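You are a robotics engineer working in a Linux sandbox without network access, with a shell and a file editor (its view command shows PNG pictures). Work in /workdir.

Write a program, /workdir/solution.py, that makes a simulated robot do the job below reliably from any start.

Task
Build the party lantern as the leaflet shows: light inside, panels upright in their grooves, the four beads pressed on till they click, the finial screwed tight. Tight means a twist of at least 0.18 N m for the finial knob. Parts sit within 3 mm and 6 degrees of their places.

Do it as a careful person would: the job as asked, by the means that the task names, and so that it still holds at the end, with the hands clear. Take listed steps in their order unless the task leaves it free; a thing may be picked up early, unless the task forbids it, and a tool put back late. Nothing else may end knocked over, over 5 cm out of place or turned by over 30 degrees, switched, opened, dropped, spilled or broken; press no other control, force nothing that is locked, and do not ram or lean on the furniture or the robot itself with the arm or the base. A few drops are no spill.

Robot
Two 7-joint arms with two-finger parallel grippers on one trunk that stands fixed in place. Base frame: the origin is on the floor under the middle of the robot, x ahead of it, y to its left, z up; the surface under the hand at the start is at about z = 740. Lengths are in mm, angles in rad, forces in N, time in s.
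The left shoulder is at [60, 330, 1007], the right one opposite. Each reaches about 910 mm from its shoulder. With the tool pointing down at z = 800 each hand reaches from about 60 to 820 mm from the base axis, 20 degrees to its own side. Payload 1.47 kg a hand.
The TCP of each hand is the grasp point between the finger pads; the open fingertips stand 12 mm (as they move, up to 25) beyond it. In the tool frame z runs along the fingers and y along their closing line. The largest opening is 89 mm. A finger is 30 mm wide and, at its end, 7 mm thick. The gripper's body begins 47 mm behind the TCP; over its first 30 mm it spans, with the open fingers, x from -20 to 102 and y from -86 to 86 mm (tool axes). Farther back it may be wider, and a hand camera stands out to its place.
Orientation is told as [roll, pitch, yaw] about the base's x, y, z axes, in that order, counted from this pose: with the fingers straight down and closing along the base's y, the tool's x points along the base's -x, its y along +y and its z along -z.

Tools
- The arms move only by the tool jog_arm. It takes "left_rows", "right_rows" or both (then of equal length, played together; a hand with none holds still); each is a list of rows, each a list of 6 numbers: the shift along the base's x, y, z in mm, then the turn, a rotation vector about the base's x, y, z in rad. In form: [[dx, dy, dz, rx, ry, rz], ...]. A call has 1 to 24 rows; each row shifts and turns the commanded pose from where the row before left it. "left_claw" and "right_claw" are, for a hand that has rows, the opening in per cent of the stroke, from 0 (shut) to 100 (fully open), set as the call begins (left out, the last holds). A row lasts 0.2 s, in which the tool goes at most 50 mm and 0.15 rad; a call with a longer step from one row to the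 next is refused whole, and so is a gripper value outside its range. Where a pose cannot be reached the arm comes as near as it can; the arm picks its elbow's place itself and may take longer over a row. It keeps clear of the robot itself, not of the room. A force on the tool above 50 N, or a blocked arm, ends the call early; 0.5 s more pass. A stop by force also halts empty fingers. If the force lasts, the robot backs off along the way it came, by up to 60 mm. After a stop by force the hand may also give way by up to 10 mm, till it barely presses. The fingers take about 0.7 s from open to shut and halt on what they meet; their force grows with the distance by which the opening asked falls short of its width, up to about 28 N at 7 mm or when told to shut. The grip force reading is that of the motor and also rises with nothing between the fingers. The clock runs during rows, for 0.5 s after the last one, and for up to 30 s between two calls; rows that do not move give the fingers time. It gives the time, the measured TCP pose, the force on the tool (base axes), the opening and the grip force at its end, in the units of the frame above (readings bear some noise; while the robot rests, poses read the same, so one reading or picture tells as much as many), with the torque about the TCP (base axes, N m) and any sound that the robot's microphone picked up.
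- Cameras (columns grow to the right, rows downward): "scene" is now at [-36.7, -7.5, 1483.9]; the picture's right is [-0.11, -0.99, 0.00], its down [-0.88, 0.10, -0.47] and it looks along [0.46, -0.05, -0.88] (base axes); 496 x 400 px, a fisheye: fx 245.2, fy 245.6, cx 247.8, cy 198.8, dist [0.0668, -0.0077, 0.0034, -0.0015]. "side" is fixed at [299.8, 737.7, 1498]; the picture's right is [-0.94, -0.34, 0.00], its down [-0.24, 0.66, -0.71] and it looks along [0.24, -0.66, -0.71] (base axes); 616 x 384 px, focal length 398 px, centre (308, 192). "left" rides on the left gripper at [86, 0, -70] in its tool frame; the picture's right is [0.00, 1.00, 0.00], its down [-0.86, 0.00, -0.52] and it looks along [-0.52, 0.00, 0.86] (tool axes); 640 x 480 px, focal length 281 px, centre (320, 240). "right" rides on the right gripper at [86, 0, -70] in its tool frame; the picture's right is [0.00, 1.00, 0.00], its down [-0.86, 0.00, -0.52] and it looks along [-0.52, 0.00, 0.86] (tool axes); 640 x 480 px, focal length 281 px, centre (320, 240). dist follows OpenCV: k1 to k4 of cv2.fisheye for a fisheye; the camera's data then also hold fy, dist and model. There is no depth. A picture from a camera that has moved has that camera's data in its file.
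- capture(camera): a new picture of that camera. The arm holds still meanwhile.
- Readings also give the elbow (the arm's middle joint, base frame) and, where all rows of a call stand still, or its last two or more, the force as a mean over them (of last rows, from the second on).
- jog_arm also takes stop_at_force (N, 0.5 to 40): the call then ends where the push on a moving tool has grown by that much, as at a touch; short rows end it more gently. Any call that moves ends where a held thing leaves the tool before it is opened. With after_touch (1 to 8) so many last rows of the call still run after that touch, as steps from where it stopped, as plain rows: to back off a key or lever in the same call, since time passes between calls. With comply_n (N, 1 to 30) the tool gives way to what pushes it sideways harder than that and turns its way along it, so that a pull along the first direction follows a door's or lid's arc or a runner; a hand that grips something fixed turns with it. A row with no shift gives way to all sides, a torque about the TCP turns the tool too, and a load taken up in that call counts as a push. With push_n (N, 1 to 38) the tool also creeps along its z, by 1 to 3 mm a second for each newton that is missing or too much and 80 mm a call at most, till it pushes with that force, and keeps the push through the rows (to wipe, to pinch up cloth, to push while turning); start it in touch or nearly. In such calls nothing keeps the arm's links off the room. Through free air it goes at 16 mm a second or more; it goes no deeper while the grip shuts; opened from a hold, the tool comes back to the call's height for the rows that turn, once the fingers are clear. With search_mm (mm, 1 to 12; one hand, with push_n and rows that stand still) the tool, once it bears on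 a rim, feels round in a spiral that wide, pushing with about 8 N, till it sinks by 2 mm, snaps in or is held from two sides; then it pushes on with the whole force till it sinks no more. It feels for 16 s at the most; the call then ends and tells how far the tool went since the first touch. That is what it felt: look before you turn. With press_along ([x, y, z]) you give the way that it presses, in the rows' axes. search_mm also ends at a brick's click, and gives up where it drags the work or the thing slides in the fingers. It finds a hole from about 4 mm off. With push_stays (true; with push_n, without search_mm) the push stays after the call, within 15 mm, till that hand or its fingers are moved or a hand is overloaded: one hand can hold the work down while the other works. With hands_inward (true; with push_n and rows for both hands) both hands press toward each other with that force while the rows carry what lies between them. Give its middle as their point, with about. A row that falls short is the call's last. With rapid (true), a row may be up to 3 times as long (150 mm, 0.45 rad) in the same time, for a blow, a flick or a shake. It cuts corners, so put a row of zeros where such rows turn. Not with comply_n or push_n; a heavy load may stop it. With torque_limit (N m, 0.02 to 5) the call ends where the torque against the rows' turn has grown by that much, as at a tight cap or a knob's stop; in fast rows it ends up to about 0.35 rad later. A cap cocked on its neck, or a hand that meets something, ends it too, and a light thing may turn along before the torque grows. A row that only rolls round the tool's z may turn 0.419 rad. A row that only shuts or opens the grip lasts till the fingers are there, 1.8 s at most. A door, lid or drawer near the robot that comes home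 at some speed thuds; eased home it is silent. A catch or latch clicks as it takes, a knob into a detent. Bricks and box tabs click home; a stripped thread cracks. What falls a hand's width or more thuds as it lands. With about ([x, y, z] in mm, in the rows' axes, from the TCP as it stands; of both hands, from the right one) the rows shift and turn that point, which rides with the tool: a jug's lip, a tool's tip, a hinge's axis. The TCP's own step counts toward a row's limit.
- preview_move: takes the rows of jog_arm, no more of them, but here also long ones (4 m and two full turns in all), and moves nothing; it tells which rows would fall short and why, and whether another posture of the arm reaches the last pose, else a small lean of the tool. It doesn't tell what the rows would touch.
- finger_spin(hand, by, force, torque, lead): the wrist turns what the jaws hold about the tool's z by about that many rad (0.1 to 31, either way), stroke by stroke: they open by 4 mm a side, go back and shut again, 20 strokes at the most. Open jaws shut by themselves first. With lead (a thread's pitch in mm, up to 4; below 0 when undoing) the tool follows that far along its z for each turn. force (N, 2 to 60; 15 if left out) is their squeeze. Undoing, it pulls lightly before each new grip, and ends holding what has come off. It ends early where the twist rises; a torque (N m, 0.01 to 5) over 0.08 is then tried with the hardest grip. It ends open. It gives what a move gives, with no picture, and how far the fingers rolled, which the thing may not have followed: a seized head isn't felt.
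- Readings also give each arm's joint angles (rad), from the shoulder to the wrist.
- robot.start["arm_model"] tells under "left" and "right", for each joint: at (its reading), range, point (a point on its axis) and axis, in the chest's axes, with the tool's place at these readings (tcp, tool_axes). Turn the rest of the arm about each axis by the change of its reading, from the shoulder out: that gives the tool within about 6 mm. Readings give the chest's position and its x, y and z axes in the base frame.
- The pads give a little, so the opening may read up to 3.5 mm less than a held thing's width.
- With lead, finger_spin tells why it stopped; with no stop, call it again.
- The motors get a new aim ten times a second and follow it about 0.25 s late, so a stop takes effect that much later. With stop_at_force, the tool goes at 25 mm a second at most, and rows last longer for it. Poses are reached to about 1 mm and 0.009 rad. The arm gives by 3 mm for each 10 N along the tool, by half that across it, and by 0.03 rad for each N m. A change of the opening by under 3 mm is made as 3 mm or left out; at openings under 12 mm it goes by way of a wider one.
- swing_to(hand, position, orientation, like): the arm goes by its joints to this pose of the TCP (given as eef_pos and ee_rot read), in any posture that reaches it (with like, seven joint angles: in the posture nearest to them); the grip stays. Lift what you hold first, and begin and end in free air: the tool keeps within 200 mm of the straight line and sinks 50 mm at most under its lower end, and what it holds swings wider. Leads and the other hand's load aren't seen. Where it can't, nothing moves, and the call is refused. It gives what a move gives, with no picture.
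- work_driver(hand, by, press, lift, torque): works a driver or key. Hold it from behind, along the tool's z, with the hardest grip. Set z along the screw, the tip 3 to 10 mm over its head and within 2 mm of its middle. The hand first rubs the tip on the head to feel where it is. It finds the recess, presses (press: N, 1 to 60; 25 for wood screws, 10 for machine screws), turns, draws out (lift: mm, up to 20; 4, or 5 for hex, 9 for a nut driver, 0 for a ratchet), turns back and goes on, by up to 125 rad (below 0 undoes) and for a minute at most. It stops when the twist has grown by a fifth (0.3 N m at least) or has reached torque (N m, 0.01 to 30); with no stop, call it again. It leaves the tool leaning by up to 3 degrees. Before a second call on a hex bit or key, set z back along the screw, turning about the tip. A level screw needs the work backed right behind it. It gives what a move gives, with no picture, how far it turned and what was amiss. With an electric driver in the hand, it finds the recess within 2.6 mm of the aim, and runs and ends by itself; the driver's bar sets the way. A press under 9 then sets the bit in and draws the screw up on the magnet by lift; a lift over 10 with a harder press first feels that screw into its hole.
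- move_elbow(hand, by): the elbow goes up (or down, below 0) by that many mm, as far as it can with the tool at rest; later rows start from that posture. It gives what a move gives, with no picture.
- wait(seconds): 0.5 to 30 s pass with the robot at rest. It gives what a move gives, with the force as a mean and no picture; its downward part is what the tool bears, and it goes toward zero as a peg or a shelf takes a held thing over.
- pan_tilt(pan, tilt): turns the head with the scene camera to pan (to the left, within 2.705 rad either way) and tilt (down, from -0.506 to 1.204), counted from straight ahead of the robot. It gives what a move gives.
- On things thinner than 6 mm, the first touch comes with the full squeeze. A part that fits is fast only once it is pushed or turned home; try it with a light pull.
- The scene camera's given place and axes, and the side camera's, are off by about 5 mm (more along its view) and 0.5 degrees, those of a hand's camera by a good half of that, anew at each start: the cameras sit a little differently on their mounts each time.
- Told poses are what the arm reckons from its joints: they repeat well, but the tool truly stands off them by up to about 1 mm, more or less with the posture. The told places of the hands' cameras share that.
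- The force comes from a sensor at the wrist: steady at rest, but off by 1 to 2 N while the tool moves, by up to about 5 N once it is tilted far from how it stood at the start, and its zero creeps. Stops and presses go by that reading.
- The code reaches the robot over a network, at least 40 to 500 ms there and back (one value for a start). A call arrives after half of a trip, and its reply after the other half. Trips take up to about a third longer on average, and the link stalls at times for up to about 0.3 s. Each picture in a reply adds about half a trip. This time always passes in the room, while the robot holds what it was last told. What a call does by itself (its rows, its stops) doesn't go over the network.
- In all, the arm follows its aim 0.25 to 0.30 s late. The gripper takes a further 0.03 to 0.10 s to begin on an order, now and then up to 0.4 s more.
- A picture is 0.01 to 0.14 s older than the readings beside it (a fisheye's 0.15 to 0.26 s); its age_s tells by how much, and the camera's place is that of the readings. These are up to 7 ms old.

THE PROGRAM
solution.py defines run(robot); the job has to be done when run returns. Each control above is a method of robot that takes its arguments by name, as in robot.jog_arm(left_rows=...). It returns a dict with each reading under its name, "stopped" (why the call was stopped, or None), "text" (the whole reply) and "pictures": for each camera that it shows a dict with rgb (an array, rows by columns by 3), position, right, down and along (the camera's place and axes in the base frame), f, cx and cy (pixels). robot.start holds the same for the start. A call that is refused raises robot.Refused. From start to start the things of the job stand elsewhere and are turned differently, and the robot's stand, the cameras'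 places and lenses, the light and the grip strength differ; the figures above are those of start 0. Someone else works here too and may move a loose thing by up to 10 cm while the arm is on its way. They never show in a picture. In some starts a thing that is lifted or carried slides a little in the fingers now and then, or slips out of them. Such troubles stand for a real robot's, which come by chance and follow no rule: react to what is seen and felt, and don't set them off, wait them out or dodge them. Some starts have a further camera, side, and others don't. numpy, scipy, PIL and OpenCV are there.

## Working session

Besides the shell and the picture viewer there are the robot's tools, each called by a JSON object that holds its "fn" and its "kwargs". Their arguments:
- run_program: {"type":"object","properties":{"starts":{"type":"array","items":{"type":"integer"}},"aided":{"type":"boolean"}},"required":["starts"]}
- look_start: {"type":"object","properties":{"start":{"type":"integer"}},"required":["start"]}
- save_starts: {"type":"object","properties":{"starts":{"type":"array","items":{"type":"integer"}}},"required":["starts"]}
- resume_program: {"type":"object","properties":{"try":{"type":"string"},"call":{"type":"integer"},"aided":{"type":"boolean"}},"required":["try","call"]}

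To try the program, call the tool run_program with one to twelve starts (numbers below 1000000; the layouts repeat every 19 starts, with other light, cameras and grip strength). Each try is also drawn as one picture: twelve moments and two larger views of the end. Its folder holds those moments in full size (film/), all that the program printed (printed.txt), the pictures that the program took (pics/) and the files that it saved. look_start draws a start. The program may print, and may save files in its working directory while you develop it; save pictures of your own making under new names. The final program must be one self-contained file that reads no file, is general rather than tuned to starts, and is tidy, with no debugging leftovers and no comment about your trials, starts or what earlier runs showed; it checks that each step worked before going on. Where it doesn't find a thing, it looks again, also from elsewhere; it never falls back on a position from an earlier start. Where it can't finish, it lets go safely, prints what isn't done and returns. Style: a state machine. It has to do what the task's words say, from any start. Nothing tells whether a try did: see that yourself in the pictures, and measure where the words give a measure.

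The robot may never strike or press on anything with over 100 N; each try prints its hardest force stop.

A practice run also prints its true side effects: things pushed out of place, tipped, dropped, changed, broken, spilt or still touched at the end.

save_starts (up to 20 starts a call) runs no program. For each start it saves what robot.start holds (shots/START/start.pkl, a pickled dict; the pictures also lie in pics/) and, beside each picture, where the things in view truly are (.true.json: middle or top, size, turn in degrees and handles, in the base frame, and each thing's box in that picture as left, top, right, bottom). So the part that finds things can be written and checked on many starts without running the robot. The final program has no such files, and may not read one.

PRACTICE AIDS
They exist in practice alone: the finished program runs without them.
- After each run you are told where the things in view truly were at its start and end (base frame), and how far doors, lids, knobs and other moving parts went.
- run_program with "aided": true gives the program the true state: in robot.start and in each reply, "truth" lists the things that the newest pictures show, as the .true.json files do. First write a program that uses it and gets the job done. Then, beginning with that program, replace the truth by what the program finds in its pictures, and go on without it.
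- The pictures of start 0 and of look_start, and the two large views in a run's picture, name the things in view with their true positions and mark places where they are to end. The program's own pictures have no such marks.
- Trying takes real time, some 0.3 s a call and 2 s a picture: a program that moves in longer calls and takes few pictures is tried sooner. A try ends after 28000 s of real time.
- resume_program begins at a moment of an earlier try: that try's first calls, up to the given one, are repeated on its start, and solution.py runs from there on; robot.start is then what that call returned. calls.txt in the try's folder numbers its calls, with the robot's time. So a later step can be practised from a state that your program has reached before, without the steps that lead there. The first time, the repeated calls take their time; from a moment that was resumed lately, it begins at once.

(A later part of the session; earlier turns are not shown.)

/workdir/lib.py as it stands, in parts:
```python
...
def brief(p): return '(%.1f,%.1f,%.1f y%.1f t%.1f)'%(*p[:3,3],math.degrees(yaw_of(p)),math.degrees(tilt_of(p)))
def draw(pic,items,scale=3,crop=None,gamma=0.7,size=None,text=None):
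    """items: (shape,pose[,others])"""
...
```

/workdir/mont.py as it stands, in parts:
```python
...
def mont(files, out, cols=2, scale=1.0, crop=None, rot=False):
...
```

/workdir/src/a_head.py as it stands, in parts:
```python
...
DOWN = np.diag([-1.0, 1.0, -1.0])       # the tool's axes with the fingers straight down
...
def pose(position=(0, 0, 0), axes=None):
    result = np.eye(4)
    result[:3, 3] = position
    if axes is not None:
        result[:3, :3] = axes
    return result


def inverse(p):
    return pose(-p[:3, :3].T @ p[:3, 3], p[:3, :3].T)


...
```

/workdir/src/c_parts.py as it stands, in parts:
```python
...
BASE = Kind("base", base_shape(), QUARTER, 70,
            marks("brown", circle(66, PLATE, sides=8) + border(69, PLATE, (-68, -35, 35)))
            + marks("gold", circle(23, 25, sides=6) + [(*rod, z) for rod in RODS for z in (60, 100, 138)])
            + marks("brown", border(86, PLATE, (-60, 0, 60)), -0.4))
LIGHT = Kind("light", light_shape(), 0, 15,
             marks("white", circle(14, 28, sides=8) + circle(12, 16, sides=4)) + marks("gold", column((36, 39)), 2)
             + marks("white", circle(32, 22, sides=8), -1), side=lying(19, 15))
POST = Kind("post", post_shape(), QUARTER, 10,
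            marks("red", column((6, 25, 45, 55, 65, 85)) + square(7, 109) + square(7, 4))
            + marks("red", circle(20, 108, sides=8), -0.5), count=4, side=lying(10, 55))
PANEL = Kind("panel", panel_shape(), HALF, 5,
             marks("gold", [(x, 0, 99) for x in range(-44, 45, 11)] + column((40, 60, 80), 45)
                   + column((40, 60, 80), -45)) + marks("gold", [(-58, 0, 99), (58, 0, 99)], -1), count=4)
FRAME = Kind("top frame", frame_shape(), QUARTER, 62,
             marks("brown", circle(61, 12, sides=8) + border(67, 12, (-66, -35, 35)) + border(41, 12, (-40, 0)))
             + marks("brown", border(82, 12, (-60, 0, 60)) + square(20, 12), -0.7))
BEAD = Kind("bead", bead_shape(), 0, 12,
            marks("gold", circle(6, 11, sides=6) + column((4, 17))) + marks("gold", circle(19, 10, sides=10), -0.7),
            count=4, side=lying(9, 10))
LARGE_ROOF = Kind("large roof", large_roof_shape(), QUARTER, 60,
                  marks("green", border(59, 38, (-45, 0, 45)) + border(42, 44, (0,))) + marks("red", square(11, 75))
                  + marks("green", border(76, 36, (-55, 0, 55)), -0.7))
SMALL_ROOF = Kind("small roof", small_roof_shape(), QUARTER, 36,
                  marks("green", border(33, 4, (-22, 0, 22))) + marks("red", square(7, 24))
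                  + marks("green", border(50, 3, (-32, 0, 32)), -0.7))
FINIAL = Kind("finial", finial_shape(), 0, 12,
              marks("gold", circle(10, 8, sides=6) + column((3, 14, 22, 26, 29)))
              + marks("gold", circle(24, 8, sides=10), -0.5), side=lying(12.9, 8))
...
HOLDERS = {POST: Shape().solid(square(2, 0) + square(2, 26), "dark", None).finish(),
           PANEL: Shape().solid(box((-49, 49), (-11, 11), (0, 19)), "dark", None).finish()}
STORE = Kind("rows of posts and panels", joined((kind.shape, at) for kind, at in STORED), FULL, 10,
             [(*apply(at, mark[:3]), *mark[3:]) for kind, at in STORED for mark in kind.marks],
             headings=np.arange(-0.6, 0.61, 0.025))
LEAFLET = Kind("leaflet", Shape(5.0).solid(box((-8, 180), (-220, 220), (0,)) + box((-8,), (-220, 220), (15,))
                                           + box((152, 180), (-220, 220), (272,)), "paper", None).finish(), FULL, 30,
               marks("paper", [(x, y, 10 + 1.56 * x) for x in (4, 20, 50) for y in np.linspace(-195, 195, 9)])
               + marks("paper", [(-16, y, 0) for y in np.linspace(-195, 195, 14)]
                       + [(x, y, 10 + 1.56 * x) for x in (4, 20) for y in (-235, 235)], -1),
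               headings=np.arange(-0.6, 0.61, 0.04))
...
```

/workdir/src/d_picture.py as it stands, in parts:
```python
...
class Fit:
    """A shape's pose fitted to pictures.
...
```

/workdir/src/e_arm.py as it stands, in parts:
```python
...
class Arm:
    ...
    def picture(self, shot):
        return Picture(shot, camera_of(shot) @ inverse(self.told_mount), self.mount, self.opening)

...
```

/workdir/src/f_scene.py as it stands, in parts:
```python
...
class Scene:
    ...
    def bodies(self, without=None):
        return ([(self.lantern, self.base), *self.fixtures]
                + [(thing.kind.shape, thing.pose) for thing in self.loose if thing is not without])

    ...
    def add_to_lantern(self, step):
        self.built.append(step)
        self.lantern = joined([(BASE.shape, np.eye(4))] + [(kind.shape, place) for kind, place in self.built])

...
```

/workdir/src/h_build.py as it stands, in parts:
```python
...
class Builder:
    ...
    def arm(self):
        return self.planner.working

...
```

{"fn": "run_program", "kwargs": {"starts": [4,9,12], "aided": true}}

```text
start 4: the program ran to its end; ended at 18 s after 8 calls; force stops 0; side effects: none; picture: runs/010_start4/film.png
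truly, at the start (base frame, mm): lantern base middle [487.0, 3.0, 822.0], turned 28.0 degrees; battery light middle [459.0, -374.0, 772.0], turned 82.0 degrees; lantern post middle [375.0, 156.0, 804.0], turned -90.0 degrees; lantern post middle [435.0, 156.0, 804.0], turned -90.0 degrees; lantern post middle [495.0, 156.0, 804.0], turned -90.0 degrees; lantern post middle [555.0, 156.0, 804.0], turned -90.0 degrees; blossom panel middle [373.0, 286.0, 799.0], turned -90.0 degrees; blossom panel middle [433.0, 286.0, 799.0], turned -90.0 degrees; blossom panel middle [493.0, 286.0, 799.0], turned -90.0 degrees; blossom panel middle [553.0, 286.0, 799.0], turned -90.0 degrees; top frame middle [544.0, -184.0, 755.0], turned -90.0 degrees; large roof middle [353.0, -220.0, 804.0], turned 85.0 degrees; small roof middle [568.0, -347.0, 762.0], turned 75.0 degrees; corner bead middle [314.0, 19.0, 759.0], turned 106.0 degrees; corner bead middle [315.0, 111.0, 759.0], turned -26.0 degrees; corner bead middle [318.0, 243.0, 759.0], turned -139.0 degrees
truly, at the end (base frame, mm): lantern base middle [442.0, 28.0, 822.0], turned 27.0 degrees; battery light middle [459.0, -374.0, 772.0], turned 82.0 degrees; lantern post middle [375.0, 156.0, 804.0], turned -90.0 degrees; lantern post middle [435.0, 156.0, 804.0], turned -90.0 degrees; lantern post middle [495.0, 156.0, 804.0], turned -90.0 degrees; lantern post middle [555.0, 156.0, 804.0], turned -90.0 degrees; blossom panel middle [373.0, 286.0, 799.0], turned -90.0 degrees; blossom panel middle [433.0, 286.0, 799.0], turned -90.0 degrees; blossom panel middle [493.0, 286.0, 799.0], turned -90.0 degrees; blossom panel middle [553.0, 286.0, 799.0], turned -90.0 degrees; top frame middle [544.0, -184.0, 755.0], turned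 -90.0 degrees; large roof middle [353.0, -220.0, 804.0], turned 85.0 degrees; small roof middle [568.0, -347.0, 762.0], turned 75.0 degrees; corner bead middle [314.0, 19.0, 759.0], turned 106.0 degrees; corner bead middle [315.0, 111.0, 759.0], turned -26.0 degrees; corner bead middle [318.0, 243.0, 759.0], turned -139.0 degrees
survey: the camera could not be measured on the base
Traceback (most recent call last):
  File "solution.py", line 1761, in run
    try: b.run()
         ~~~~~^^
  File "solution.py", line 1350, in run
    self.state = getattr(self, self.state)()
                 ~~~~~~~~~~~~~~~~~~~~~~~~~^^
  File "solution.py", line 1465, in search
    points = [apply(scene.mat, (*(MAT_MIDDLE + (x, y)), 0)) for x in (-130, 110) for y in range(-380, 381, 190)]
              ~~~~~^^^^^^^^^^^^^^^^^^^^^^^^^^^^^^^^^^^^^^^^
  File "solution.py", line 52, in apply
    return np.asarray(points, float) @ p[:3, :3].T + p[:3, 3]
                                       ~^^^^^^^^
TypeError: 'NoneType' object is not subscriptable

start 9: the program ran to its end; ended at 462 s after 268 calls; force stops 0; side effects: none; picture: runs/010_start9/film.png
truly, at the start (base frame, mm): lantern base middle [491.0, 2.0, 822.0], turned -90.0 degrees; battery light middle [381.0, -299.0, 772.0], turned -15.0 degrees; lantern post middle [361.0, 157.0, 804.0], turned -90.0 degrees; lantern post middle [421.0, 157.0, 804.0], turned -90.0 degrees; lantern post middle [481.0, 157.0, 804.0], turned -90.0 degrees; lantern post middle [541.0, 157.0, 804.0], turned -90.0 degrees; blossom panel middle [360.0, 287.0, 799.0], turned -90.0 degrees; blossom panel middle [420.0, 287.0, 799.0], turned -90.0 degrees; blossom panel middle [480.0, 287.0, 799.0], turned -90.0 degrees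; blossom panel middle [540.0, 287.0, 799.0], turned -90.0 degrees; top frame middle [529.0, -183.0, 755.0], turned -90.0 degrees; large roof middle [364.0, -193.0, 804.0], turned -90.0 degrees; small roof middle [598.0, -337.0, 762.0], turned 84.0 degrees; corner bead middle [295.0, -80.0, 759.0], turned 63.0 degrees; corner bead middle [494.0, 203.0, 759.0], turned 170.0 degrees; corner bead middle [387.0, -100.0, 759.0], turned 142.0 degrees
truly, at the end (base frame, mm): lantern base middle [492.0, 5.0, 822.0], turned -91.0 degrees; battery light middle [493.0, 5.0, 792.0], turned 54.0 degrees; lantern post middle [546.0, -51.0, 816.0], turned -91.0 degrees; lantern post middle [438.0, 62.0, 816.0], turned -91.0 degrees; lantern post middle [436.0, -48.0, 816.0], turned -91.0 degrees; lantern post middle [548.0, 60.0, 816.0], turned -91.0 degrees; blossom panel middle [490.0, -49.0, 819.0], turned -1.0 degrees; blossom panel middle [437.0, 7.0, 819.0], turned 89.0 degrees; blossom panel middle [493.0, 61.0, 819.0], turned -1.0 degrees; blossom panel middle [548.0, 4.0, 819.0], turned 89.0 degrees; top frame middle [529.0, -183.0, 755.0], turned -90.0 degrees; large roof middle [364.0, -193.0, 804.0], turned -90.0 degrees; small roof middle [598.0, -337.0, 762.0], turned 84.0 degrees; corner bead middle [295.0, -80.0, 759.0], turned 63.0 degrees; corner bead middle [494.0, 203.0, 759.0], turned 170.0 degrees; corner bead middle [387.0, -100.0, 759.0], turned 142.0 degrees
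choose: there is no way to take the top frame
choose: there is no way to take the top frame
choose: there is no way to take the top frame
choose: there is no way to take the top frame
choose: there is no way to take the top frame
choose: there is no way to take the top frame
choose: there is no way to take the top frame
Not done: top frame (1), bead (4), large roof (1), small roof (1), finial (1)

start 12: the program ran to its end; ended at 979 s after 510 calls; force stops 0; side effects: none; picture: runs/010_start12/film.png
truly, at the start (base frame, mm): lantern base middle [516.0, 133.0, 822.0], turned -77.0 degrees; battery light middle [325.0, -209.0, 768.0], turned -166.0 degrees; lantern post middle [410.0, 255.0, 804.0], turned -90.0 degrees; lantern post middle [470.0, 255.0, 804.0], turned -90.0 degrees; lantern post middle [530.0, 255.0, 804.0], turned -90.0 degrees; lantern post middle [590.0, 255.0, 804.0], turned -90.0 degrees; blossom panel middle [409.0, 385.0, 799.0], turned -90.0 degrees; blossom panel middle [469.0, 385.0, 799.0], turned -90.0 degrees; blossom panel middle [529.0, 385.0, 799.0], turned -90.0 degrees; blossom panel middle [589.0, 385.0, 799.0], turned -90.0 degrees; top frame middle [606.0, -63.0, 755.0], turned -170.0 degrees; large roof middle [413.0, -95.0, 804.0], turned -90.0 degrees; small roof middle [590.0, -293.0, 760.0], turned 17.0 degrees; corner bead middle [451.0, 474.0, 759.0], turned -144.0 degrees; corner bead middle [364.0, 209.0, 759.0], turned 23.0 degrees; corner bead middle [549.0, 294.0, 759.0], turned 17.0 degrees
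truly, at the end (base frame, mm): lantern base middle [517.0, 130.0, 822.0], turned -76.0 degrees; battery light middle [518.0, 129.0, 792.0], turned 146.0 degrees; lantern post middle [478.0, 63.0, 816.0], turned -76.0 degrees; lantern post middle [450.0, 169.0, 816.0], turned -76.0 degrees; lantern post middle [557.0, 197.0, 816.0], turned -165.0 degrees; lantern post middle [585.0, 90.0, 816.0], turned -165.0 degrees; blossom panel middle [531.0, 76.0, 819.0], turned 15.0 degrees; blossom panel middle [464.0, 116.0, 819.0], turned 104.0 degrees; blossom panel middle [504.0, 182.0, 819.0], turned 14.0 degrees; blossom panel middle [571.0, 143.0, 819.0], turned 104.0 degrees; top frame middle [517.0, 130.0, 877.0], turned 104.0 degrees; large roof middle [518.0, 130.0, 930.0], turned -77.0 degrees; small roof middle [517.0, 129.0, 964.0], turned -168.0 degrees; corner bead middle [450.0, 170.0, 894.0], turned 179.0 degrees; corner bead middle [478.0, 63.0, 895.0], turned 21.0 degrees; corner bead middle [557.0, 197.0, 894.0], turned 8.0 degrees
The lantern is built.
```

View /workdir/runs/010_start12/film.png

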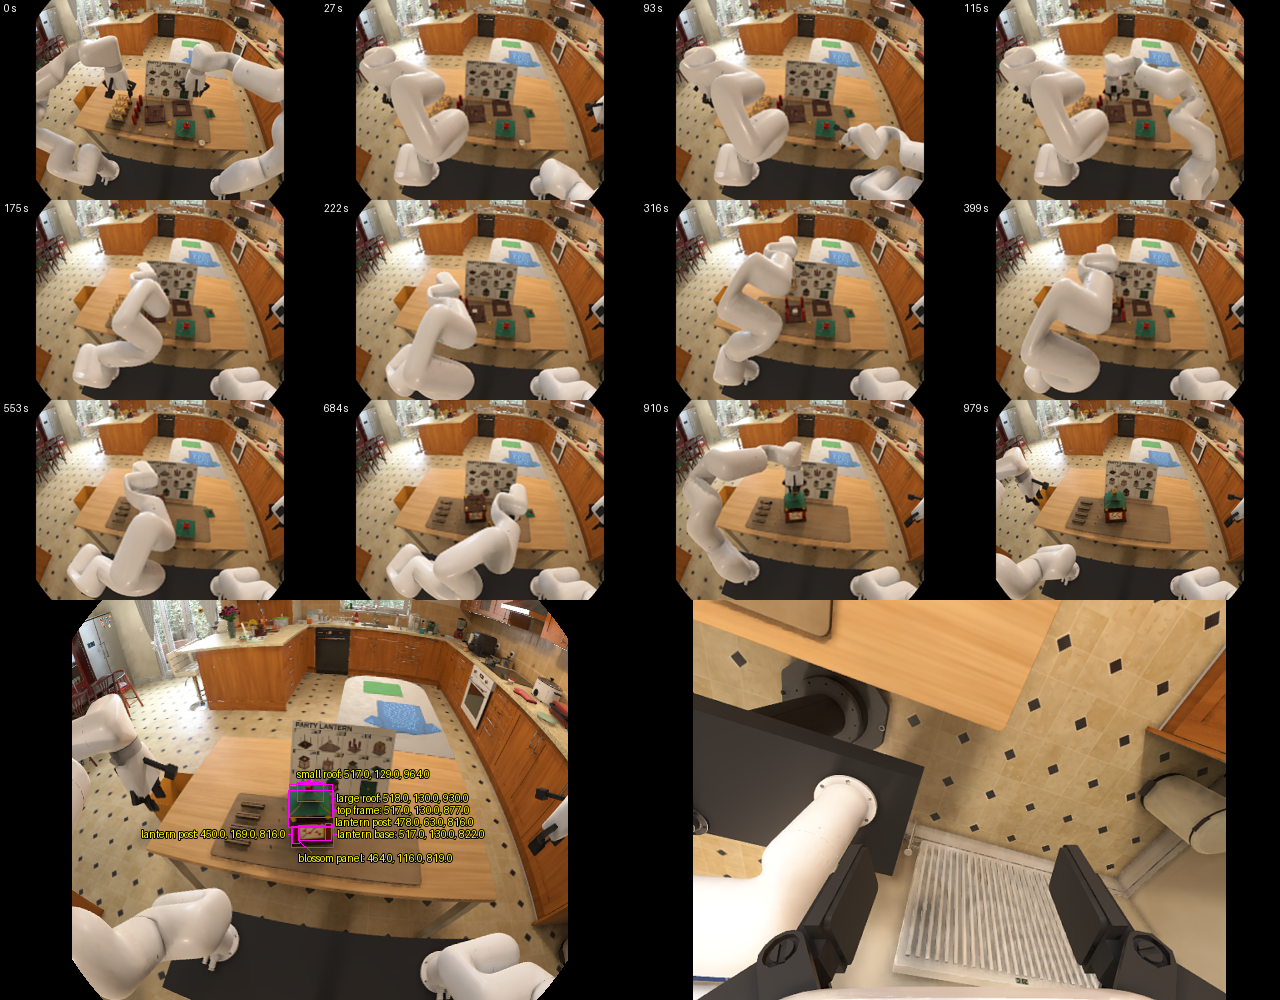

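```bash
cd /workdir && python3 lg.py 010_start12 -g "lowered|searched|seated|pressed|spun|checked|TEXT|STOP|plan |slid|inspected|calibr" -w 230
```

```text
# 010_start12
7  calibrated left (515.7,132.3,747.7 y13.2 t0.1) 0.82 [0.189 3.5 -1.0 3.5 0.533 5.8]
18  calibrated right (515.9,131.1,748.8 y13.0 t0.2) 0.85 [1.3 -0.487 -0.386 4.8 2.5 6.8]
28  inspected light (332.4,-210.8,747.2 y9.4 t20.8) 0.68 193 headroom 0.44
30  plan light right 4.16 lean 0.00 0.00 (320.7,-211.0,778.0 y-119.0 t20.8) (516.1,131.1,801.8 y-167.0 t0.2) ok
39  slid (-0.2,0.2,34.6 y0.0 t0.2) [-0.001 0.004 0] 0.51 95
41  slid (0.4,-0.1,34.6 y-0.1 t3.9) [0.011 0.068 -0.001] 0.61 93
49  lowered -0.30 [-0.5 -0.4 2.3]
50  slid (-4.2,0.1,37.8 y-0.0 t4.8) [0.006 0.083 -0] 0.61 64
50  seated -2.44
53  checked (-0.2,0.7,0.4 y0.0 t0.1) 0.79 72
56  plan post left 1.34 lean 0.00 0.50 (529.9,255.1,852.0 y-89.8 t0.0) (557.1,196.4,863.9 y-167.0 t0.1) ok
79  lowered -1.67 [-0.1 0.3 0]
80  seated -2.21
83  checked (-0.2,0.3,0.3 y-0.2 t0.2) 0.95 113
85  plan post left 0.20 lean 0.00 0.00 (469.9,254.9,852.0 y-179.8 t0.0) (449.6,172.8,863.0 y-166.9 t0.2) ok
100 100 L[0 0 -144.3 0 0 0]x17 saf=6 -> t201.8 [451.9 173.1 964.2] [0.007 -0.037 -2.9] F[-0.8 0.4 -1.5] T[0.03 -0.08 0] o20.0 STOP stopped in row 7 (left hand): the force on the tool changed by as much
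100  lowered 101.57 [-0.8 0.4 -1.5]
101 101 L[0 0 0 0 0 0]x2 push_n=10  search_mm=3 -> t210.8 [450.0 173.6 884.8] [0.012 -0.035 -2.9] F[-1.0 0.1 -0.1] T[0.08 -0.17 0] o20.0 TEXT the left tool went since the first touch: [-2.1, 0.6, -79.7]
101  searched 22.16 [-1.0 0.1 -0.1]
102 102 L[0 0 -24.2 0 0 0]x9 saf=6 -> t213.8 [450.1 173.8 864.0] [0.012 -0.038 -2.9] F[0.1 -0.1 0.4] T[0 -0.07 0] o20.0 STOP stopped in row 9 (left hand): the force on the tool changed by as much
102  lowered 1.37 [0.1 -0.1 0.4]
103  seated 1.47
106  checked (-0.1,0.4,0.1 y-0.2 t0.6) 0.93 115
108  plan post left 0.22 lean 0.00 0.00 (409.9,254.7,852.0 y-179.8 t0.0) (474.6,64.6,863.2 y-166.8 t0.2) ok
122 122 L[0 0 -144.1 0 0 0]x17 saf=6 -> t240.6 [477.2 66.3 962.7] [0.012 -0.03 -2.9] F[-0.3 1.1 -0.8] T[0.08 0 0] o20.0 STOP stopped in row 7 (left hand): the force on the tool changed by as much
122  lowered 99.99 [-0.3 1.1 -0.8]
123 123 L[0 0 0 0 0 0]x2 push_n=10  search_mm=3 -> t249.9 [475.8 65.5 882.6] [0.017 -0.028 -2.9] F[-0.6 -0.3 -0.3] T[0.03 -0.07 0] o20.0 TEXT the left tool went since the first touch: [-1.2, -0.8, -78.5]
123  searched 19.89 [-0.6 -0.3 -0.3]
124 124 L[0 0 -21.9 0 0 0]x9 saf=6 -> t252.9 [475.9 65.5 864.1] [0.017 -0.028 -2.9] F[-0.3 -0.1 0.5] T[0 -0.02 0] o20.0 STOP stopped in row 9 (left hand): the force on the tool changed by as much
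124  lowered 1.39 [-0.3 -0.1 0.5]
125  seated 1.54
128  checked (0.0,-0.2,-0.5 y-0.3 t0.6) 0.90 117
130  plan post left 0.29 lean 0.00 0.00 (589.9,255.3,852.0 y-89.8 t0.0) (583.4,89.9,865.0 y-165.7 t0.3) ok
148  lowered -0.25 [-1.4 0.5 3.2]
149  seated -0.67
153  checked (-0.1,0.2,0.0 y-0.3 t0.1) 0.93 113
155  plan panel left 0.38 lean 0.00 0.00 (589.4,385.3,841.5 y-89.8 t0.0) (569.4,143.3,861.2 y103.8 t0.2) ok
174 174 L[0 0 -136.6 0 0 0]x18 saf=6 -> t332.9 [569.5 147.2 861.5] [-0.003 0 1.8] F[0 0 0.2] T[-0.09 -0.02 -0.01] o3.5 STOP stopped in row 18 (left hand): the force on the tool changed by as muc
174  lowered 0.32 [0 0 0.2]
175  seated -0.04
178  checked (0.0,-0.6,0.5 y-0.5 t0.0) 0.91 120
180  plan panel left 0.35 lean 0.00 0.00 (529.4,385.1,841.5 y90.2 t0.0) (502.1,184.2,860.9 y-166.3 t0.3) ok
202  lowered -0.85 [-1.1 -0.5 1.4]
203  slid (-1.3,-0.3,94.1 y0.4 t1.1) [0.004 0.018 0.006] 0.45 48
203  seated -0.85
206  checked (0.1,0.1,0.1 y-0.1 t0.2) 0.97 95
208  plan panel left 0.36 lean 0.00 0.00 (469.4,384.9,841.5 y-89.8 t0.0) (462.2,116.9,861.0 y103.6 t0.3) ok
223  lowered -0.60 [-0.2 0.2 1.9]
224  seated -0.27
227  checked (0.1,0.1,-0.8 y-0.1 t0.1) 0.95 97
229  plan panel left 0.39 lean 0.00 0.00 (409.4,384.7,841.5 y90.2 t0.0) (528.0,76.8,862.1 y-166.3 t0.3) ok
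244  lowered -0.15 [-2.0 0.3 3.7]
245  seated -0.29
249  checked (0.1,0.2,0.6 y-0.2 t0.3) 0.96 94
253  inspected top frame (605.3,-64.0,749.0 y9.6 t0.1) 0.75 670 headroom -0.22
255  plan top frame left 1.80 lean 10.00 0.50 (591.9,-11.8,776.1 y-170.4 t10.0) (567.0,146.6,898.4 y103.7 t10.2) ok
270  lowered -0.10 [-0.4 1.6 1.2]
271  seated -0.17
274  checked (-0.4,0.9,-0.2 y-0.4 t0.2) 0.84 306
276  plan bead left 1.95 lean 0.00 0.00 (550.0,292.5,776.6 y130.7 t0.0) (555.3,197.3,909.8 y118.7 t0.2) ok
290  lowered 1.91 [0.5 2.0 5.3]
291  seated 1.78
292 292 L[0 0 0 0 0 0]x8 push_n=15  -> t516.8 [555.9 198.1 911.0] [-0.003 0.007 2.1] F[-4.0 1.4 14.6] T[-0.04 0.07 -0.01] o17.6 TEXT heard: snap
292  pressed 15 0.97 [-4.0 1.4 14.6]
293  pressed 26 0.57 [-6.8 1.1 26.7]
294  pressed 38 -1.53 [-9.8 -0.4 37.5]
295  slid (0.5,1.4,29.3 y-0.1 t13.1) [-0.001 0.228 -0.001] 0.49 24
295  seated -3.44
300  checked (-0.0,0.1,2.4 y0.1 t0.0) 0.76 57
304  inspected bead (450.7,472.5,749.0 y-4.3 t0.0) 0.78 110 headroom 0.04
306  plan bead left 1.94 lean 0.00 0.00 (450.7,472.5,776.5 y-109.3 t0.0) (449.0,171.4,909.2 y-151.6 t0.1) ok
328 328 L[0 0 -30.3 0 0 0]x11 saf=6 -> t566.6 [447.7 169.8 918.7] [0.005 0 -2.6] F[-0.9 0.3 0.7] T[-0.01 -0.02 0.01] o17.6 STOP stopped in row 9 (left hand): the force on the tool changed by as much
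328  lowered 8.63 [-0.9 0.3 0.7]
329  seated 8.49
330 330 L[0 0 0 0 0 0]x8 push_n=15  -> t569.6 [447.0 170.0 910.6] [0.005 0.002 -2.6] F[-5.2 2.4 14.7] T[0.04 0.1 0] o17.6 TEXT heard: snap
330  pressed 15 0.52 [-5.2 2.4 14.7]
331  pressed 26 -1.78 [-10.1 2.5 26.1]
332  pressed 38 -1.88 [-13.9 2.3 38.1]
333  slid (2.1,-0.1,25.6 y0.0 t2.4) [-0.001 0.041 0.001] 0.78 42
333  seated 0.23
338  checked (-0.0,-0.4,2.1 y-0.0 t0.0) 0.93 55
340  plan bead left 1.95 lean 0.00 0.00 (364.1,208.7,776.2 y-159.8 t0.0) (475.9,62.8,909.3 y-166.5 t0.2) ok
356 356 L[0 0 -31.0 0 0 0]x11 saf=6 -> t608.4 [475.6 63.8 912.7] [-0.007 0.005 -2.9] F[0 1.0 0.6] T[-0.05 -0.07 0.01] o18.0 STOP stopped in row 11 (left hand): the force on the tool changed by as muc
356  lowered 1.59 [0 1.0 0.6]
357  seated 1.39
358  pressed 15 1.39 [-3.4 3.2 15.2]
359  pressed 26 -2.40 [-5.8 3.9 25.3]
360  pressed 38 -2.51 [-9.8 4.4 37.9]
361  seated -2.58
366  checked (0.2,0.2,1.9 y0.1 t0.1) 0.81 54
368  plan bead left 1.97 lean 0.00 0.00 (354.4,25.6,776.2 y165.9 t0.0) (583.3,89.2,910.4 y-166.2 t0.2) ok
391 391 L[0 0 -30.5 0 0 0]x11 saf=6 -> t656.3 [584.0 90.4 911.5] [-0.003 -0.005 -2.9] F[-0.5 1.0 0.9] T[-0.03 -0.03 0.01] o17.6 STOP stopped in row 11 (left hand): the force on the tool changed by as muc
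391  lowered 1.56 [-0.5 1.0 0.9]
392  seated 1.16
393 393 L[0 0 0 0 0 0]x8 push_n=15  -> t659.3 [584.6 91.0 910.3] [-0.002 -0.002 -2.9] F[-6.0 2.7 14.4] T[0.03 0.11 -0.02] o17.6 TEXT heard: snap
393  pressed 15 0.25 [-6.0 2.7 14.4]
394  pressed 26 0.15 [-6.9 2.2 26.2]
395  pressed 38 -1.25 [-9.1 2.1 38.1]
396  seated -0.49
401  checked (-0.1,-0.2,1.4 y0.0 t0.0) 0.87 56
403  plan large roof left 0.36 lean 0.00 0.00 (411.9,-96.1,832.2 y179.8 t0.0) (517.3,128.7,958.4 y-165.7 t0.1) ok
421  lowered 0.26 [0.2 -0.2 2.4]
422  seated -0.04
425  checked (0.5,0.7,-0.6 y0.0 t0.3) 0.93 276
430  inspected small roof (589.8,-293.3,747.8 y16.4 t8.6) 0.86 397 headroom 0.42
432  plan small roof right 1.96 lean 10.00 0.00 (589.0,-296.1,786.9 y106.2 t2.8) (518.2,125.8,990.5 y-75.8 t10.0) ok
453  lowered -0.11 [-0.1 -0.2 2.6]
454  seated 0.16
457  checked (0.1,-0.1,0.3 y-0.2 t0.2) 0.96 182
465  inspected finial (456.5,17.5,762.0 y-150.1 t90.0) 0.92 94 headroom 0.06
468  plan finial left 6.79 lean 60.00 0.75 (439.3,7.6,779.1 y29.9 t30.0) (519.1,-75.0,779.2 y180.0 t33.1) ok
478  slid (-9.2,0.1,25.2 y0.0 t60.3) [-0 -0.005 0] 0.59 80
489  inspected finial (520.5,-77.5,749.6 y2.1 t0.0) 0.73 147 headroom 0.58
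491  plan finial left 0.06 lean 0.00 0.00 (520.5,-77.4,776.9 y92.1 t0.0) (516.9,127.8,1004.8 y104.2 t0.2) ok
503 503 L[0 0 -17.5 0 0 0]x9 saf=6 -> t847.7 [516.8 129.8 1010.2] [-0.002 0.005 1.8] F[-0.5 0.2 0] T[-0.02 -0.02 0.01] o25.5 STOP stopped in row 7 (left hand): the force on the tool changed by as much
503  lowered 6.99 [-0.5 0.2 0]
504  seated 7.17
505 505 finger_spin hand=left by=20 force=20 torque=0.25 lead=2.00 -> t910.3 [518.3 129.7 1006.7] [0.01 0.007 0.239] F[0 0.4 -0.3] T[-0.05 0 0] o38.7 TEXT fingers rolled: 17.279 / strokes: 7
505  spun 3.85 [0 0.4 -0.3]
506 506 finger_spin hand=left by=20 force=20 torque=0.25 lead=2.00 -> t970.7 [518.3 130.0 1004.3] [-0.001 -0.003 0.058] F[0.3 0.4 -0.5] T[-0.06 0.04 0.01] o38.7 TEXT fingers rolled: 15.882 / strokes: 6
506  spun 1.43 [0.3 0.4 -0.5]
509  checked (0.6,0.4,0.3 y0.1 t0.3) 0.71 78
```

```bash
cd /workdir && python3 lg.py 010_start12 90 100 -w 170; python3 lg.py 010_start12 356 366 -g "TEXT|TRUTH|STOP" -w 420; python3 lg.py 010_start12 -g "^== choose" | awk '{printf "%s/%s ",$7,$9}'; echo; python3 lg.py 010_start12 505 510 -w 400; cat runs/010_start12/calls.txt | tail -7 | cut -c1-300
```

```text
# 010_start12
 track post (468.4,253.6,749.1 y-0.3 t0.3) 0.77 212 moved 1.23
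91 L[0 0 0 0 0 0]x1 c0.00 -> t188.0 [469.9 253.8 852.1] [-0.007 -0.002 3.1] F[-0.5 0.2 -0.1] T[-0.02 -0.06 0] o20.0
92 L[0 0 30.0 0 0 0]x2 saf=20 -> t190.1 [469.9 253.8 881.7] [-0.005 -0.004 3.1] F[-0.3 0.2 -0.3] T[-0.04 -0.06 0] o20.0
93 L[0 0 21.8 0 -0 -0]x1 -> t191.2 [469.6 254.4 903.5] [-0.007 -0.002 3.1] F[0 0.2 -0.4] T[-0.03 -0.01 -0.01] o20.0
== carry call 93 clock 191 real 850 cpu 38 post 15 tries 1
 TRUTH lantern post [470.0, 255.0, 855.0] y-90.0 t0.0
 held (0.8,-0.4,102.7 y-0.0 t1.7) [0.004 0.03 -0.001] 0.74 134
95 L[-17.8 -80.1 101.1 -0.006 0.028 0.23]x9 -> t194.4 [452.2 173.7 1004.4] [0 -0.028 -2.9] F[0.2 0 -0.7] T[0.01 0.01 0] o20.0
== line_up call 95 clock 194 real 867 cpu 38 post 15 tries 1
 TRUTH lantern post [451.0, 174.0, 957.0] y-77.0 t1.0
 held (1.2,-0.4,101.9 y0.0 t2.4) [0.004 0.041 0] 0.75 134
 lantern (516.1,131.9,748.7 y13.0 t0.3) 0.84 520
 error [0.024 0.504 0.035 -7.6 11.3 -1.9]
97 L[1.2 0.773 -0.028 -0.008 0.011 -0]x1 -> t196.1 [453.3 174.4 1004.9] [0.009 -0.038 -2.9] F[-0.2 0 -0.4] T[-0.01 -0.04 0] o20.0
98 L[-0.876 -0.732 0 0 -0 -0]x1 -> t197.1 [452.5 174.4 1004.7] [0.007 -0.037 -2.9] F[-0.1 0 -0.2] T[-0.01 -0.02 0] o20.0
99 L[-0 -0.953 0 0 -0 -0]x1 -> t198.2 [452.7 173.2 1004.9] [0.009 -0.038 -2.9] F[-0.2 0 -0.2] T[0 -0.04 0.01] o20.0
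 settled [-0.276 0.468 -0.269 3.8 4.1 -2.1]
== seat call 99 clock 198 real 889 cpu 38 post 15 tries 1
100 L[0 0 -144.3 0 0 0]x17 saf=6 -> t201.8 [451.9 173.1 964.2] [0.007 -0.037 -2.9] F[-0.8 0.4 -1.5] T[0.03 -0.08 0] o20.0 STOP stopped in row 7 (left hand): the force on 
 lowered 101.57 [-0.8 0.4 -1.5]
# 010_start12
356 356 L[0 0 -31.0 0 0 0]x11 saf=6 -> t608.4 [475.6 63.8 912.7] [-0.007 0.005 -2.9] F[0 1.0 0.6] T[-0.05 -0.07 0.01] o18.0 STOP stopped in row 11 (left hand): the force on the tool changed by as muc
357  TRUTH corner bead [476.0, 64.0, 895.0] y17.0 t1.0
361  TRUTH lantern base [517.0, 131.0, 822.0] y-76.0 t0.0 | battery light [517.0, 130.0, 793.0] y146.0 t0.0 | blossom panel [530.0, 76.0, 819.0] y14.0 t0.0 | blossom panel [463.0, 116.0, 820.0] y104.0 t0.0 | blossom panel [504.0, 183.0, 820.0] y14.0 t0.0 | blossom panel [570.0, 144.0, 820.0] y104.0 t0.0 | corner bead [477.0, 64.0, 895.0] y21.0 t0.0 | corner bead [557.0, 197.0, 894.0] y7.0 t0.0
366  TRUTH battery light [517.0, 130.0, 792.0] y146.0 t0.0 | blossom panel [463.0, 116.0, 819.0] y104.0 t0.0 | blossom panel [504.0, 183.0, 819.0] y14.0 t0.0
/ 48/191 77/272 86/298 129/502 178/785 217/1077 256/1413 295/1676 336/1898 378/2174 414/2408 451/2667 459/2689 490/2855 528/3233 536/3259 582/3548 622/3833 670/4231 703/4402 716/4439 760/4663 768/4692 776/4715 821/4900 828/4921 973/6210 
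# 010_start12
505 finger_spin hand=left by=20 force=20 torque=0.25 lead=2.00 -> t910.3 [518.3 129.7 1006.7] [0.01 0.007 0.239] F[0 0.4 -0.3] T[-0.05 0 0] o38.7 TEXT fingers rolled: 17.279 / strokes: 7
 spun 3.85 [0 0.4 -0.3]
506 finger_spin hand=left by=20 force=20 torque=0.25 lead=2.00 -> t970.7 [518.3 130.0 1004.3] [-0.001 -0.003 0.058] F[0.3 0.4 -0.5] T[-0.06 0.04 0.01] o38.7 TEXT fingers rolled: 15.882 / strokes: 6
 spun 1.43 [0.3 0.4 -0.5]
== release call 506 clock 971 real 6199 cpu 65 finial 1 tries 2
507 L[0 0 0 0 0 0]x1 c44.72 -> t971.8 [518.3 130.0 1004.3] [-0.001 -0.003 0.058] F[0.3 0.1 -0.5] T[-0.01 0.03 0.01] o38.7
508 L[0 0 55.0 0 0 0]x2 -> t973.1 [517.9 130.2 1058.8] [0.002 -0.002 0.06] F[0.1 0.9 -1.4] T[-0.12 0.02 -0.01] o38.7
== check call 508 clock 973 real 6207 cpu 65 finial 1 tries 2
 TRUTH lantern base [517.0, 130.0, 822.0] y-76.0 t0.0 | lantern post [450.0, 169.0, 816.0] y-76.0 t0.0 | blossom panel [531.0, 76.0, 819.0] y15.0 t0.0 | blossom panel [464.0, 116.0, 819.0] y104.0 t0.0 | blossom panel [504.0, 182.0, 819.0] y14.0 t0.0 | blossom panel [571.0, 143.0, 819.0] y104.0 t0.0 | large roof [518.0, 130.0, 930.0] y-77.0 t0.0 | small roof [517.0, 129.0, 964.0] y-168.0 t0.0
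 lantern (516.9,129.9,748.7 y12.5 t0.1) 0.77 408
 checked (0.6,0.4,0.3 y0.1 t0.3) 0.71 78
== choose call 509 clock 973 real 6210 cpu 65  0 tries 0
== finish call 509 clock 973 real 6210 cpu 65  0 tries 0
510 L[-218.3 370.0 30.7 -0.001 0.004 1.7]x20 -> t978.6 [299.7 499.3 1090.4] [0.002 0.002 1.8] F[0 0.3 -0.6] T[-0.04 0 0.01] o38.7
504 848.0 s capture
505 910.3 s finger_spin
506 970.7 s finger_spin
507 971.8 s jog_arm
508 973.1 s jog_arm
509 973.4 s capture
510 978.6 s jog_arm
```

```bash
cd /workdir && python3 lg.py 010_start9 -g "lowered|searched|checked|found|inspected|calibr|store|moved [1-9][0-9]" -w 130; python3 lg.py 010_start4 -w 130
```

```text
# 010_start9
7  calibrated left (490.5,2.3,748.7 y0.2 t0.0) 0.76 [6.6 -0.464 -6.7 -1.8 2.0 -4.2]
19  calibrated right (490.5,2.4,747.4 y0.2 t0.2) 0.73 [-2.2 -0.137 0.004 -0.52 0.094 -2.5]
23  store (359.8,156.7,748.6 y0.3 t0.3) 0.59 (419.7,156.8,748.8 y0.5 t0.3) 0.45 (361.2,146.9,747.7 y2.0 t0.4) 0.31
23  found large roof (363.9,-193.1,748.2 y90.1 t0.0) 0.69
23  found top frame (529.0,-182.5,747.8 y0.2 t0.0) 0.80
23  found small roof (598.9,-336.0,748.6 y84.0 t0.0) 0.65
23  found light (380.5,-299.1,748.9 y6.2 t0.0) 0.59
23  found bead (386.8,-99.9,748.6 y-2.7 t0.0) 0.85
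23  found bead (294.9,-80.5,748.4 y-5.7 t0.0) 0.82
23  found bead (492.8,203.5,748.9 y-2.5 t0.0) 0.72
23  found bead (320.3,157.3,752.7 y-66.9 t84.9) 0.62
39  lowered 2.46 [0 -0.3 0.3]
43  checked (0.1,-0.3,0.7 y0.0 t0.1) 0.86 72
64  lowered 1.40 [-0.1 0 0.7]
68  checked (-0.1,-0.3,0.6 y0.2 t0.2) 0.91 117
85  lowered 96.76 [0.1 0.1 0.2]
86  searched 17.03 [0.2 0 0]
87  lowered 0.73 [0 0.3 0.6]
91  checked (-0.1,-0.1,-0.0 y0.3 t0.3) 0.96 113
112  lowered 98.75 [-0.3 -0.3 0.1]
113  searched 18.42 [0.3 0 0.1]
114  lowered 1.91 [-0.3 -0.1 1.0]
118  checked (-0.2,-0.1,-1.3 y0.4 t0.3) 0.95 111
137  lowered -2.02 [0.9 -0.7 0.5]
141  checked (-0.0,-0.3,0.1 y-0.1 t0.1) 0.95 114
161  lowered -0.85 [-0.4 0.6 3.4]
166  checked (0.0,-0.2,-0.6 y0.1 t0.2) 0.97 94
185  lowered 50.73 [-1.2 0.4 1.1]
186  searched 0.20 [-0.1 0.7 1.0]
190  checked (0.1,-0.1,0.6 y0.3 t0.1) 0.97 96
205  lowered -0.28 [-0.4 0.9 3.1]
210  checked (0.1,-0.1,0.2 y-0.0 t0.2) 0.97 94
226  lowered 1.02 [-0.5 0.3 1.3]
230  checked (0.1,-0.2,0.8 y0.1 t0.2) 0.95 93
237  inspected top frame (527.6,-182.2,748.2 y0.3 t0.2) 0.86 670 headroom -1.04
243  inspected top frame (527.4,-182.2,748.2 y0.3 t0.2) 0.91 670 headroom -1.09
249  inspected top frame (527.6,-182.2,748.3 y0.4 t0.2) 0.80 672 headroom -1.06
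255  inspected top frame (527.5,-182.2,748.4 y0.3 t0.2) 0.89 669 headroom -0.98
261  inspected top frame (527.5,-182.4,748.3 y0.4 t0.2) 0.80 670 headroom -1.11
267  inspected top frame (527.5,-182.1,748.3 y0.3 t0.2) 0.89 670 headroom -1.07
# 010_start4
== survey call 0 clock 0 real 0 cpu 1 light 17 tries 0
1 R[-152.3 -399.6 61.9 0.001 0.001 -1.8]x21 -> t5.2 [300.2 -499.7 1090.5] [0 -0.002 -1.8] F[-0.1 0.1 0] T[-0.02 -0.01 0] o88.8
2 L[102.2 -171.7 -158.6 0 0 0.591]x10 c100.00 -> t8.0 [460.4 -14.0 945.0] [0 0.004 0.592] F[-0.2 -0.6 0.5] T[0.08 -0.03 0] o88.8
 TRUTH lantern base [442.0, 28.0, 822.0] y27.0 t0.0 | battery light [459.0, -374.0, 772.0] y82.0 t0.0 | lantern post [375.0, 156.0
4 L[46.2 -8.4 0 0 0 1.6]x14 c100.00 -> t11.8 [507.3 -21.5 944.8] [0.004 0 2.2] F[0 -0.2 0.1] T[0.03 0 0] o88.8
6 L[5.0 49.0 0 0 0 1.7]x15 c100.00 -> t15.8 [512.6 27.5 944.9] [0.002 0 -2.4] F[-0.1 -0.3 0.5] T[0.05 -0.01 -0.01] o88.8
 calibrated left (491.7,-3.4,751.3 y31.1 t0.2) 0.07 [0.598 2.0 0.749 3.1 -4.2 3.5]
== recover call 7 clock 16 real 60 cpu 2 light 17 tries 0
8 L[0 0 70.0 0 0 0]x2 -> t17.8 [513.2 27.3 1015.5] [0.004 0.002 -2.4] F[-0.2 -0.2 -0.1] T[0.03 -0.02 0] o88.8
== choose call 8 clock 18 real 65 cpu 2 light 17 tries 0
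== search call 8 clock 18 real 65 cpu 2 light 17 tries 0
Traceback (most recent call last):
  File "solution.py", line 1761, in run
    try: b.run()
     ~~~~~^^
  File "solution.py", line 1350, in run
    self.state = getattr(self, self.state)()
     ~~~~~~~~~~~~~~~~~~~~~~~~~^^
  File "solution.py", line 1465, in search
    points = [apply(scene.mat, (*(MAT_MIDDLE + (x, y)), 0)) for x in (-130, 110) for y in range(-380, 381, 190)]
      ~~~~~^^^^^^^^^^^^^^^^^^^^^^^^^^^^^^^^^^^^^^^^
  File "solution.py", line 52, in apply
    return np.asarray(points, float) @ p[:3, :3].T + p[:3, 3]
           ~^^^^^^^^
TypeError: 'NoneType' object is not subscriptable
```

```bash
cd /workdir && cat >> lib.py <<'E'
import re as _re, io as _io
from PIL import Image as _Im
class Run:
    """a try's saved states and pictures"""
    def __init__(s,name):
        s.dir=_g.glob(f'/workdir/runs/*{name}')[0]; s.S=pickle.load(open(s.dir+'/states.pkl','rb')); s.open={}; o={'left':88.7,'right':88.7}
        for l in open(s.dir+'/log.txt'):
            m=_re.match(r'(\d+) (?:jog_arm |finger_spin hand=)(left|right).* o([\d.]+) j7',l)
            if m: o[m[2]]=float(m[3])
            m=_re.match(r'(\d+) capture camera=(left|right)',l)
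            if m: s.open[int(m[1])]=(m[2],o[m[2]])
    def state(s,n,name=None):
        k=[k for k in s.S if k[0]<=n and (name is None or k[1]==name)][-1]
        K={k.name:k for k in (BASE,LIGHT,POST,PANEL,FRAME,BEAD,LARGE_ROOF,SMALL_ROOF,FINIAL,STORE,LEAFLET)}
        SH={'s:'+n:k.shape for n,k in K.items()}; SH.update({'h:'+k.name:v for k,v in HOLDERS.items()})
        class U(pickle.Unpickler):
            def persistent_load(u,i): return globals()[i[2:]] if i[:2]=='c:' else K[i[2:]] if i[:2]=='k:' else SH.get(i)
        b=U(_io.BytesIO(s.S[k])).load(); built,b.scene.built,b.scene.lantern=b.scene.built,[],BASE.shape
        b.scene.built=built[:-1]
        if built: b.scene.add_to_lantern(built[-1])
        return b
    def pic(s,n,b=None):
        side,op=s.open[n]; b=b or s.state(10**6); arm=[a for a in b.arms if a.side==side][0]
        f=_g.glob(f'{s.dir}/pics/{n:03d}_{side}.png')[0]; shot=json.load(open(f[:-3]+'json')); shot['rgb']=np.array(_Im.open(f).convert('RGB'))
        arm.opening=op; p=arm.picture(shot); p.side=side; p.n=n; return p
    def pics(s,a,b):
        st=s.state(10**6); return [s.pic(n,st) for n in s.open if a<=n<=b]
E
cat > t1.py <<'E'
from lib import *
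r=Run('010_start12'); ims=[]
for n in (32,39,41,50,94,96,90,295,333,478,502):
    n=min(k for k in r.open if k>=n); p=r.pic(n); b=r.state(n); th=b.thing
    at=p.tool@b.held if b.held is not None else th.pose
    f=Fit(th.kind.shape,at,[p],[2,.5,2,.001,.001,.001],b.scene.bodies(th),p.tool[:3,:3],(6,4,3,2))
    print(n,th.kind.name,brief(inverse(p.tool)@f.pose@pose(axes=DOWN)),'%.2f'%f.support)
    ims.append(draw(p,[(th.kind.shape,f.pose,b.scene.bodies(th))],size=400,text=f'{n} {f.support:.2f}'))
mont(ims,'v/m.png',4)
E
python3 t1.py; python3 -c "
import pickle; d=pickle.load(open('/workdir/cal9.pkl','rb')); print(type(d), list(d)[:8] if isinstance(d,dict) else len(d))" 2>&1 | tail -1
```

```text
32 light (-157.3,86.1,172.4 y115.0 t20.8) 0.50
<class 'list'> 58Traceback (most recent call last):
  File "/workdir/t1.py", line 4, in <module>
    n=min(k for k in r.open if k>=n); p=r.pic(n); b=r.state(n); th=b.thing
                                        ~~~~~^^^
  File "/workdir/lib.py", line 63, in pic
    f=_g.glob(f'{s.dir}/pics/{n:03d}_{side}.png')[0]; shot=json.load(open(f[:-3]+'json')); shot['rgb']=np.array(_Im.open(f).convert('RGB'))
      ~~~~~~~~~~~~~~~~~~~~~~~~~~~~~~~~~~~~~~~~~~~^^^
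IndexError: list index out of range
```

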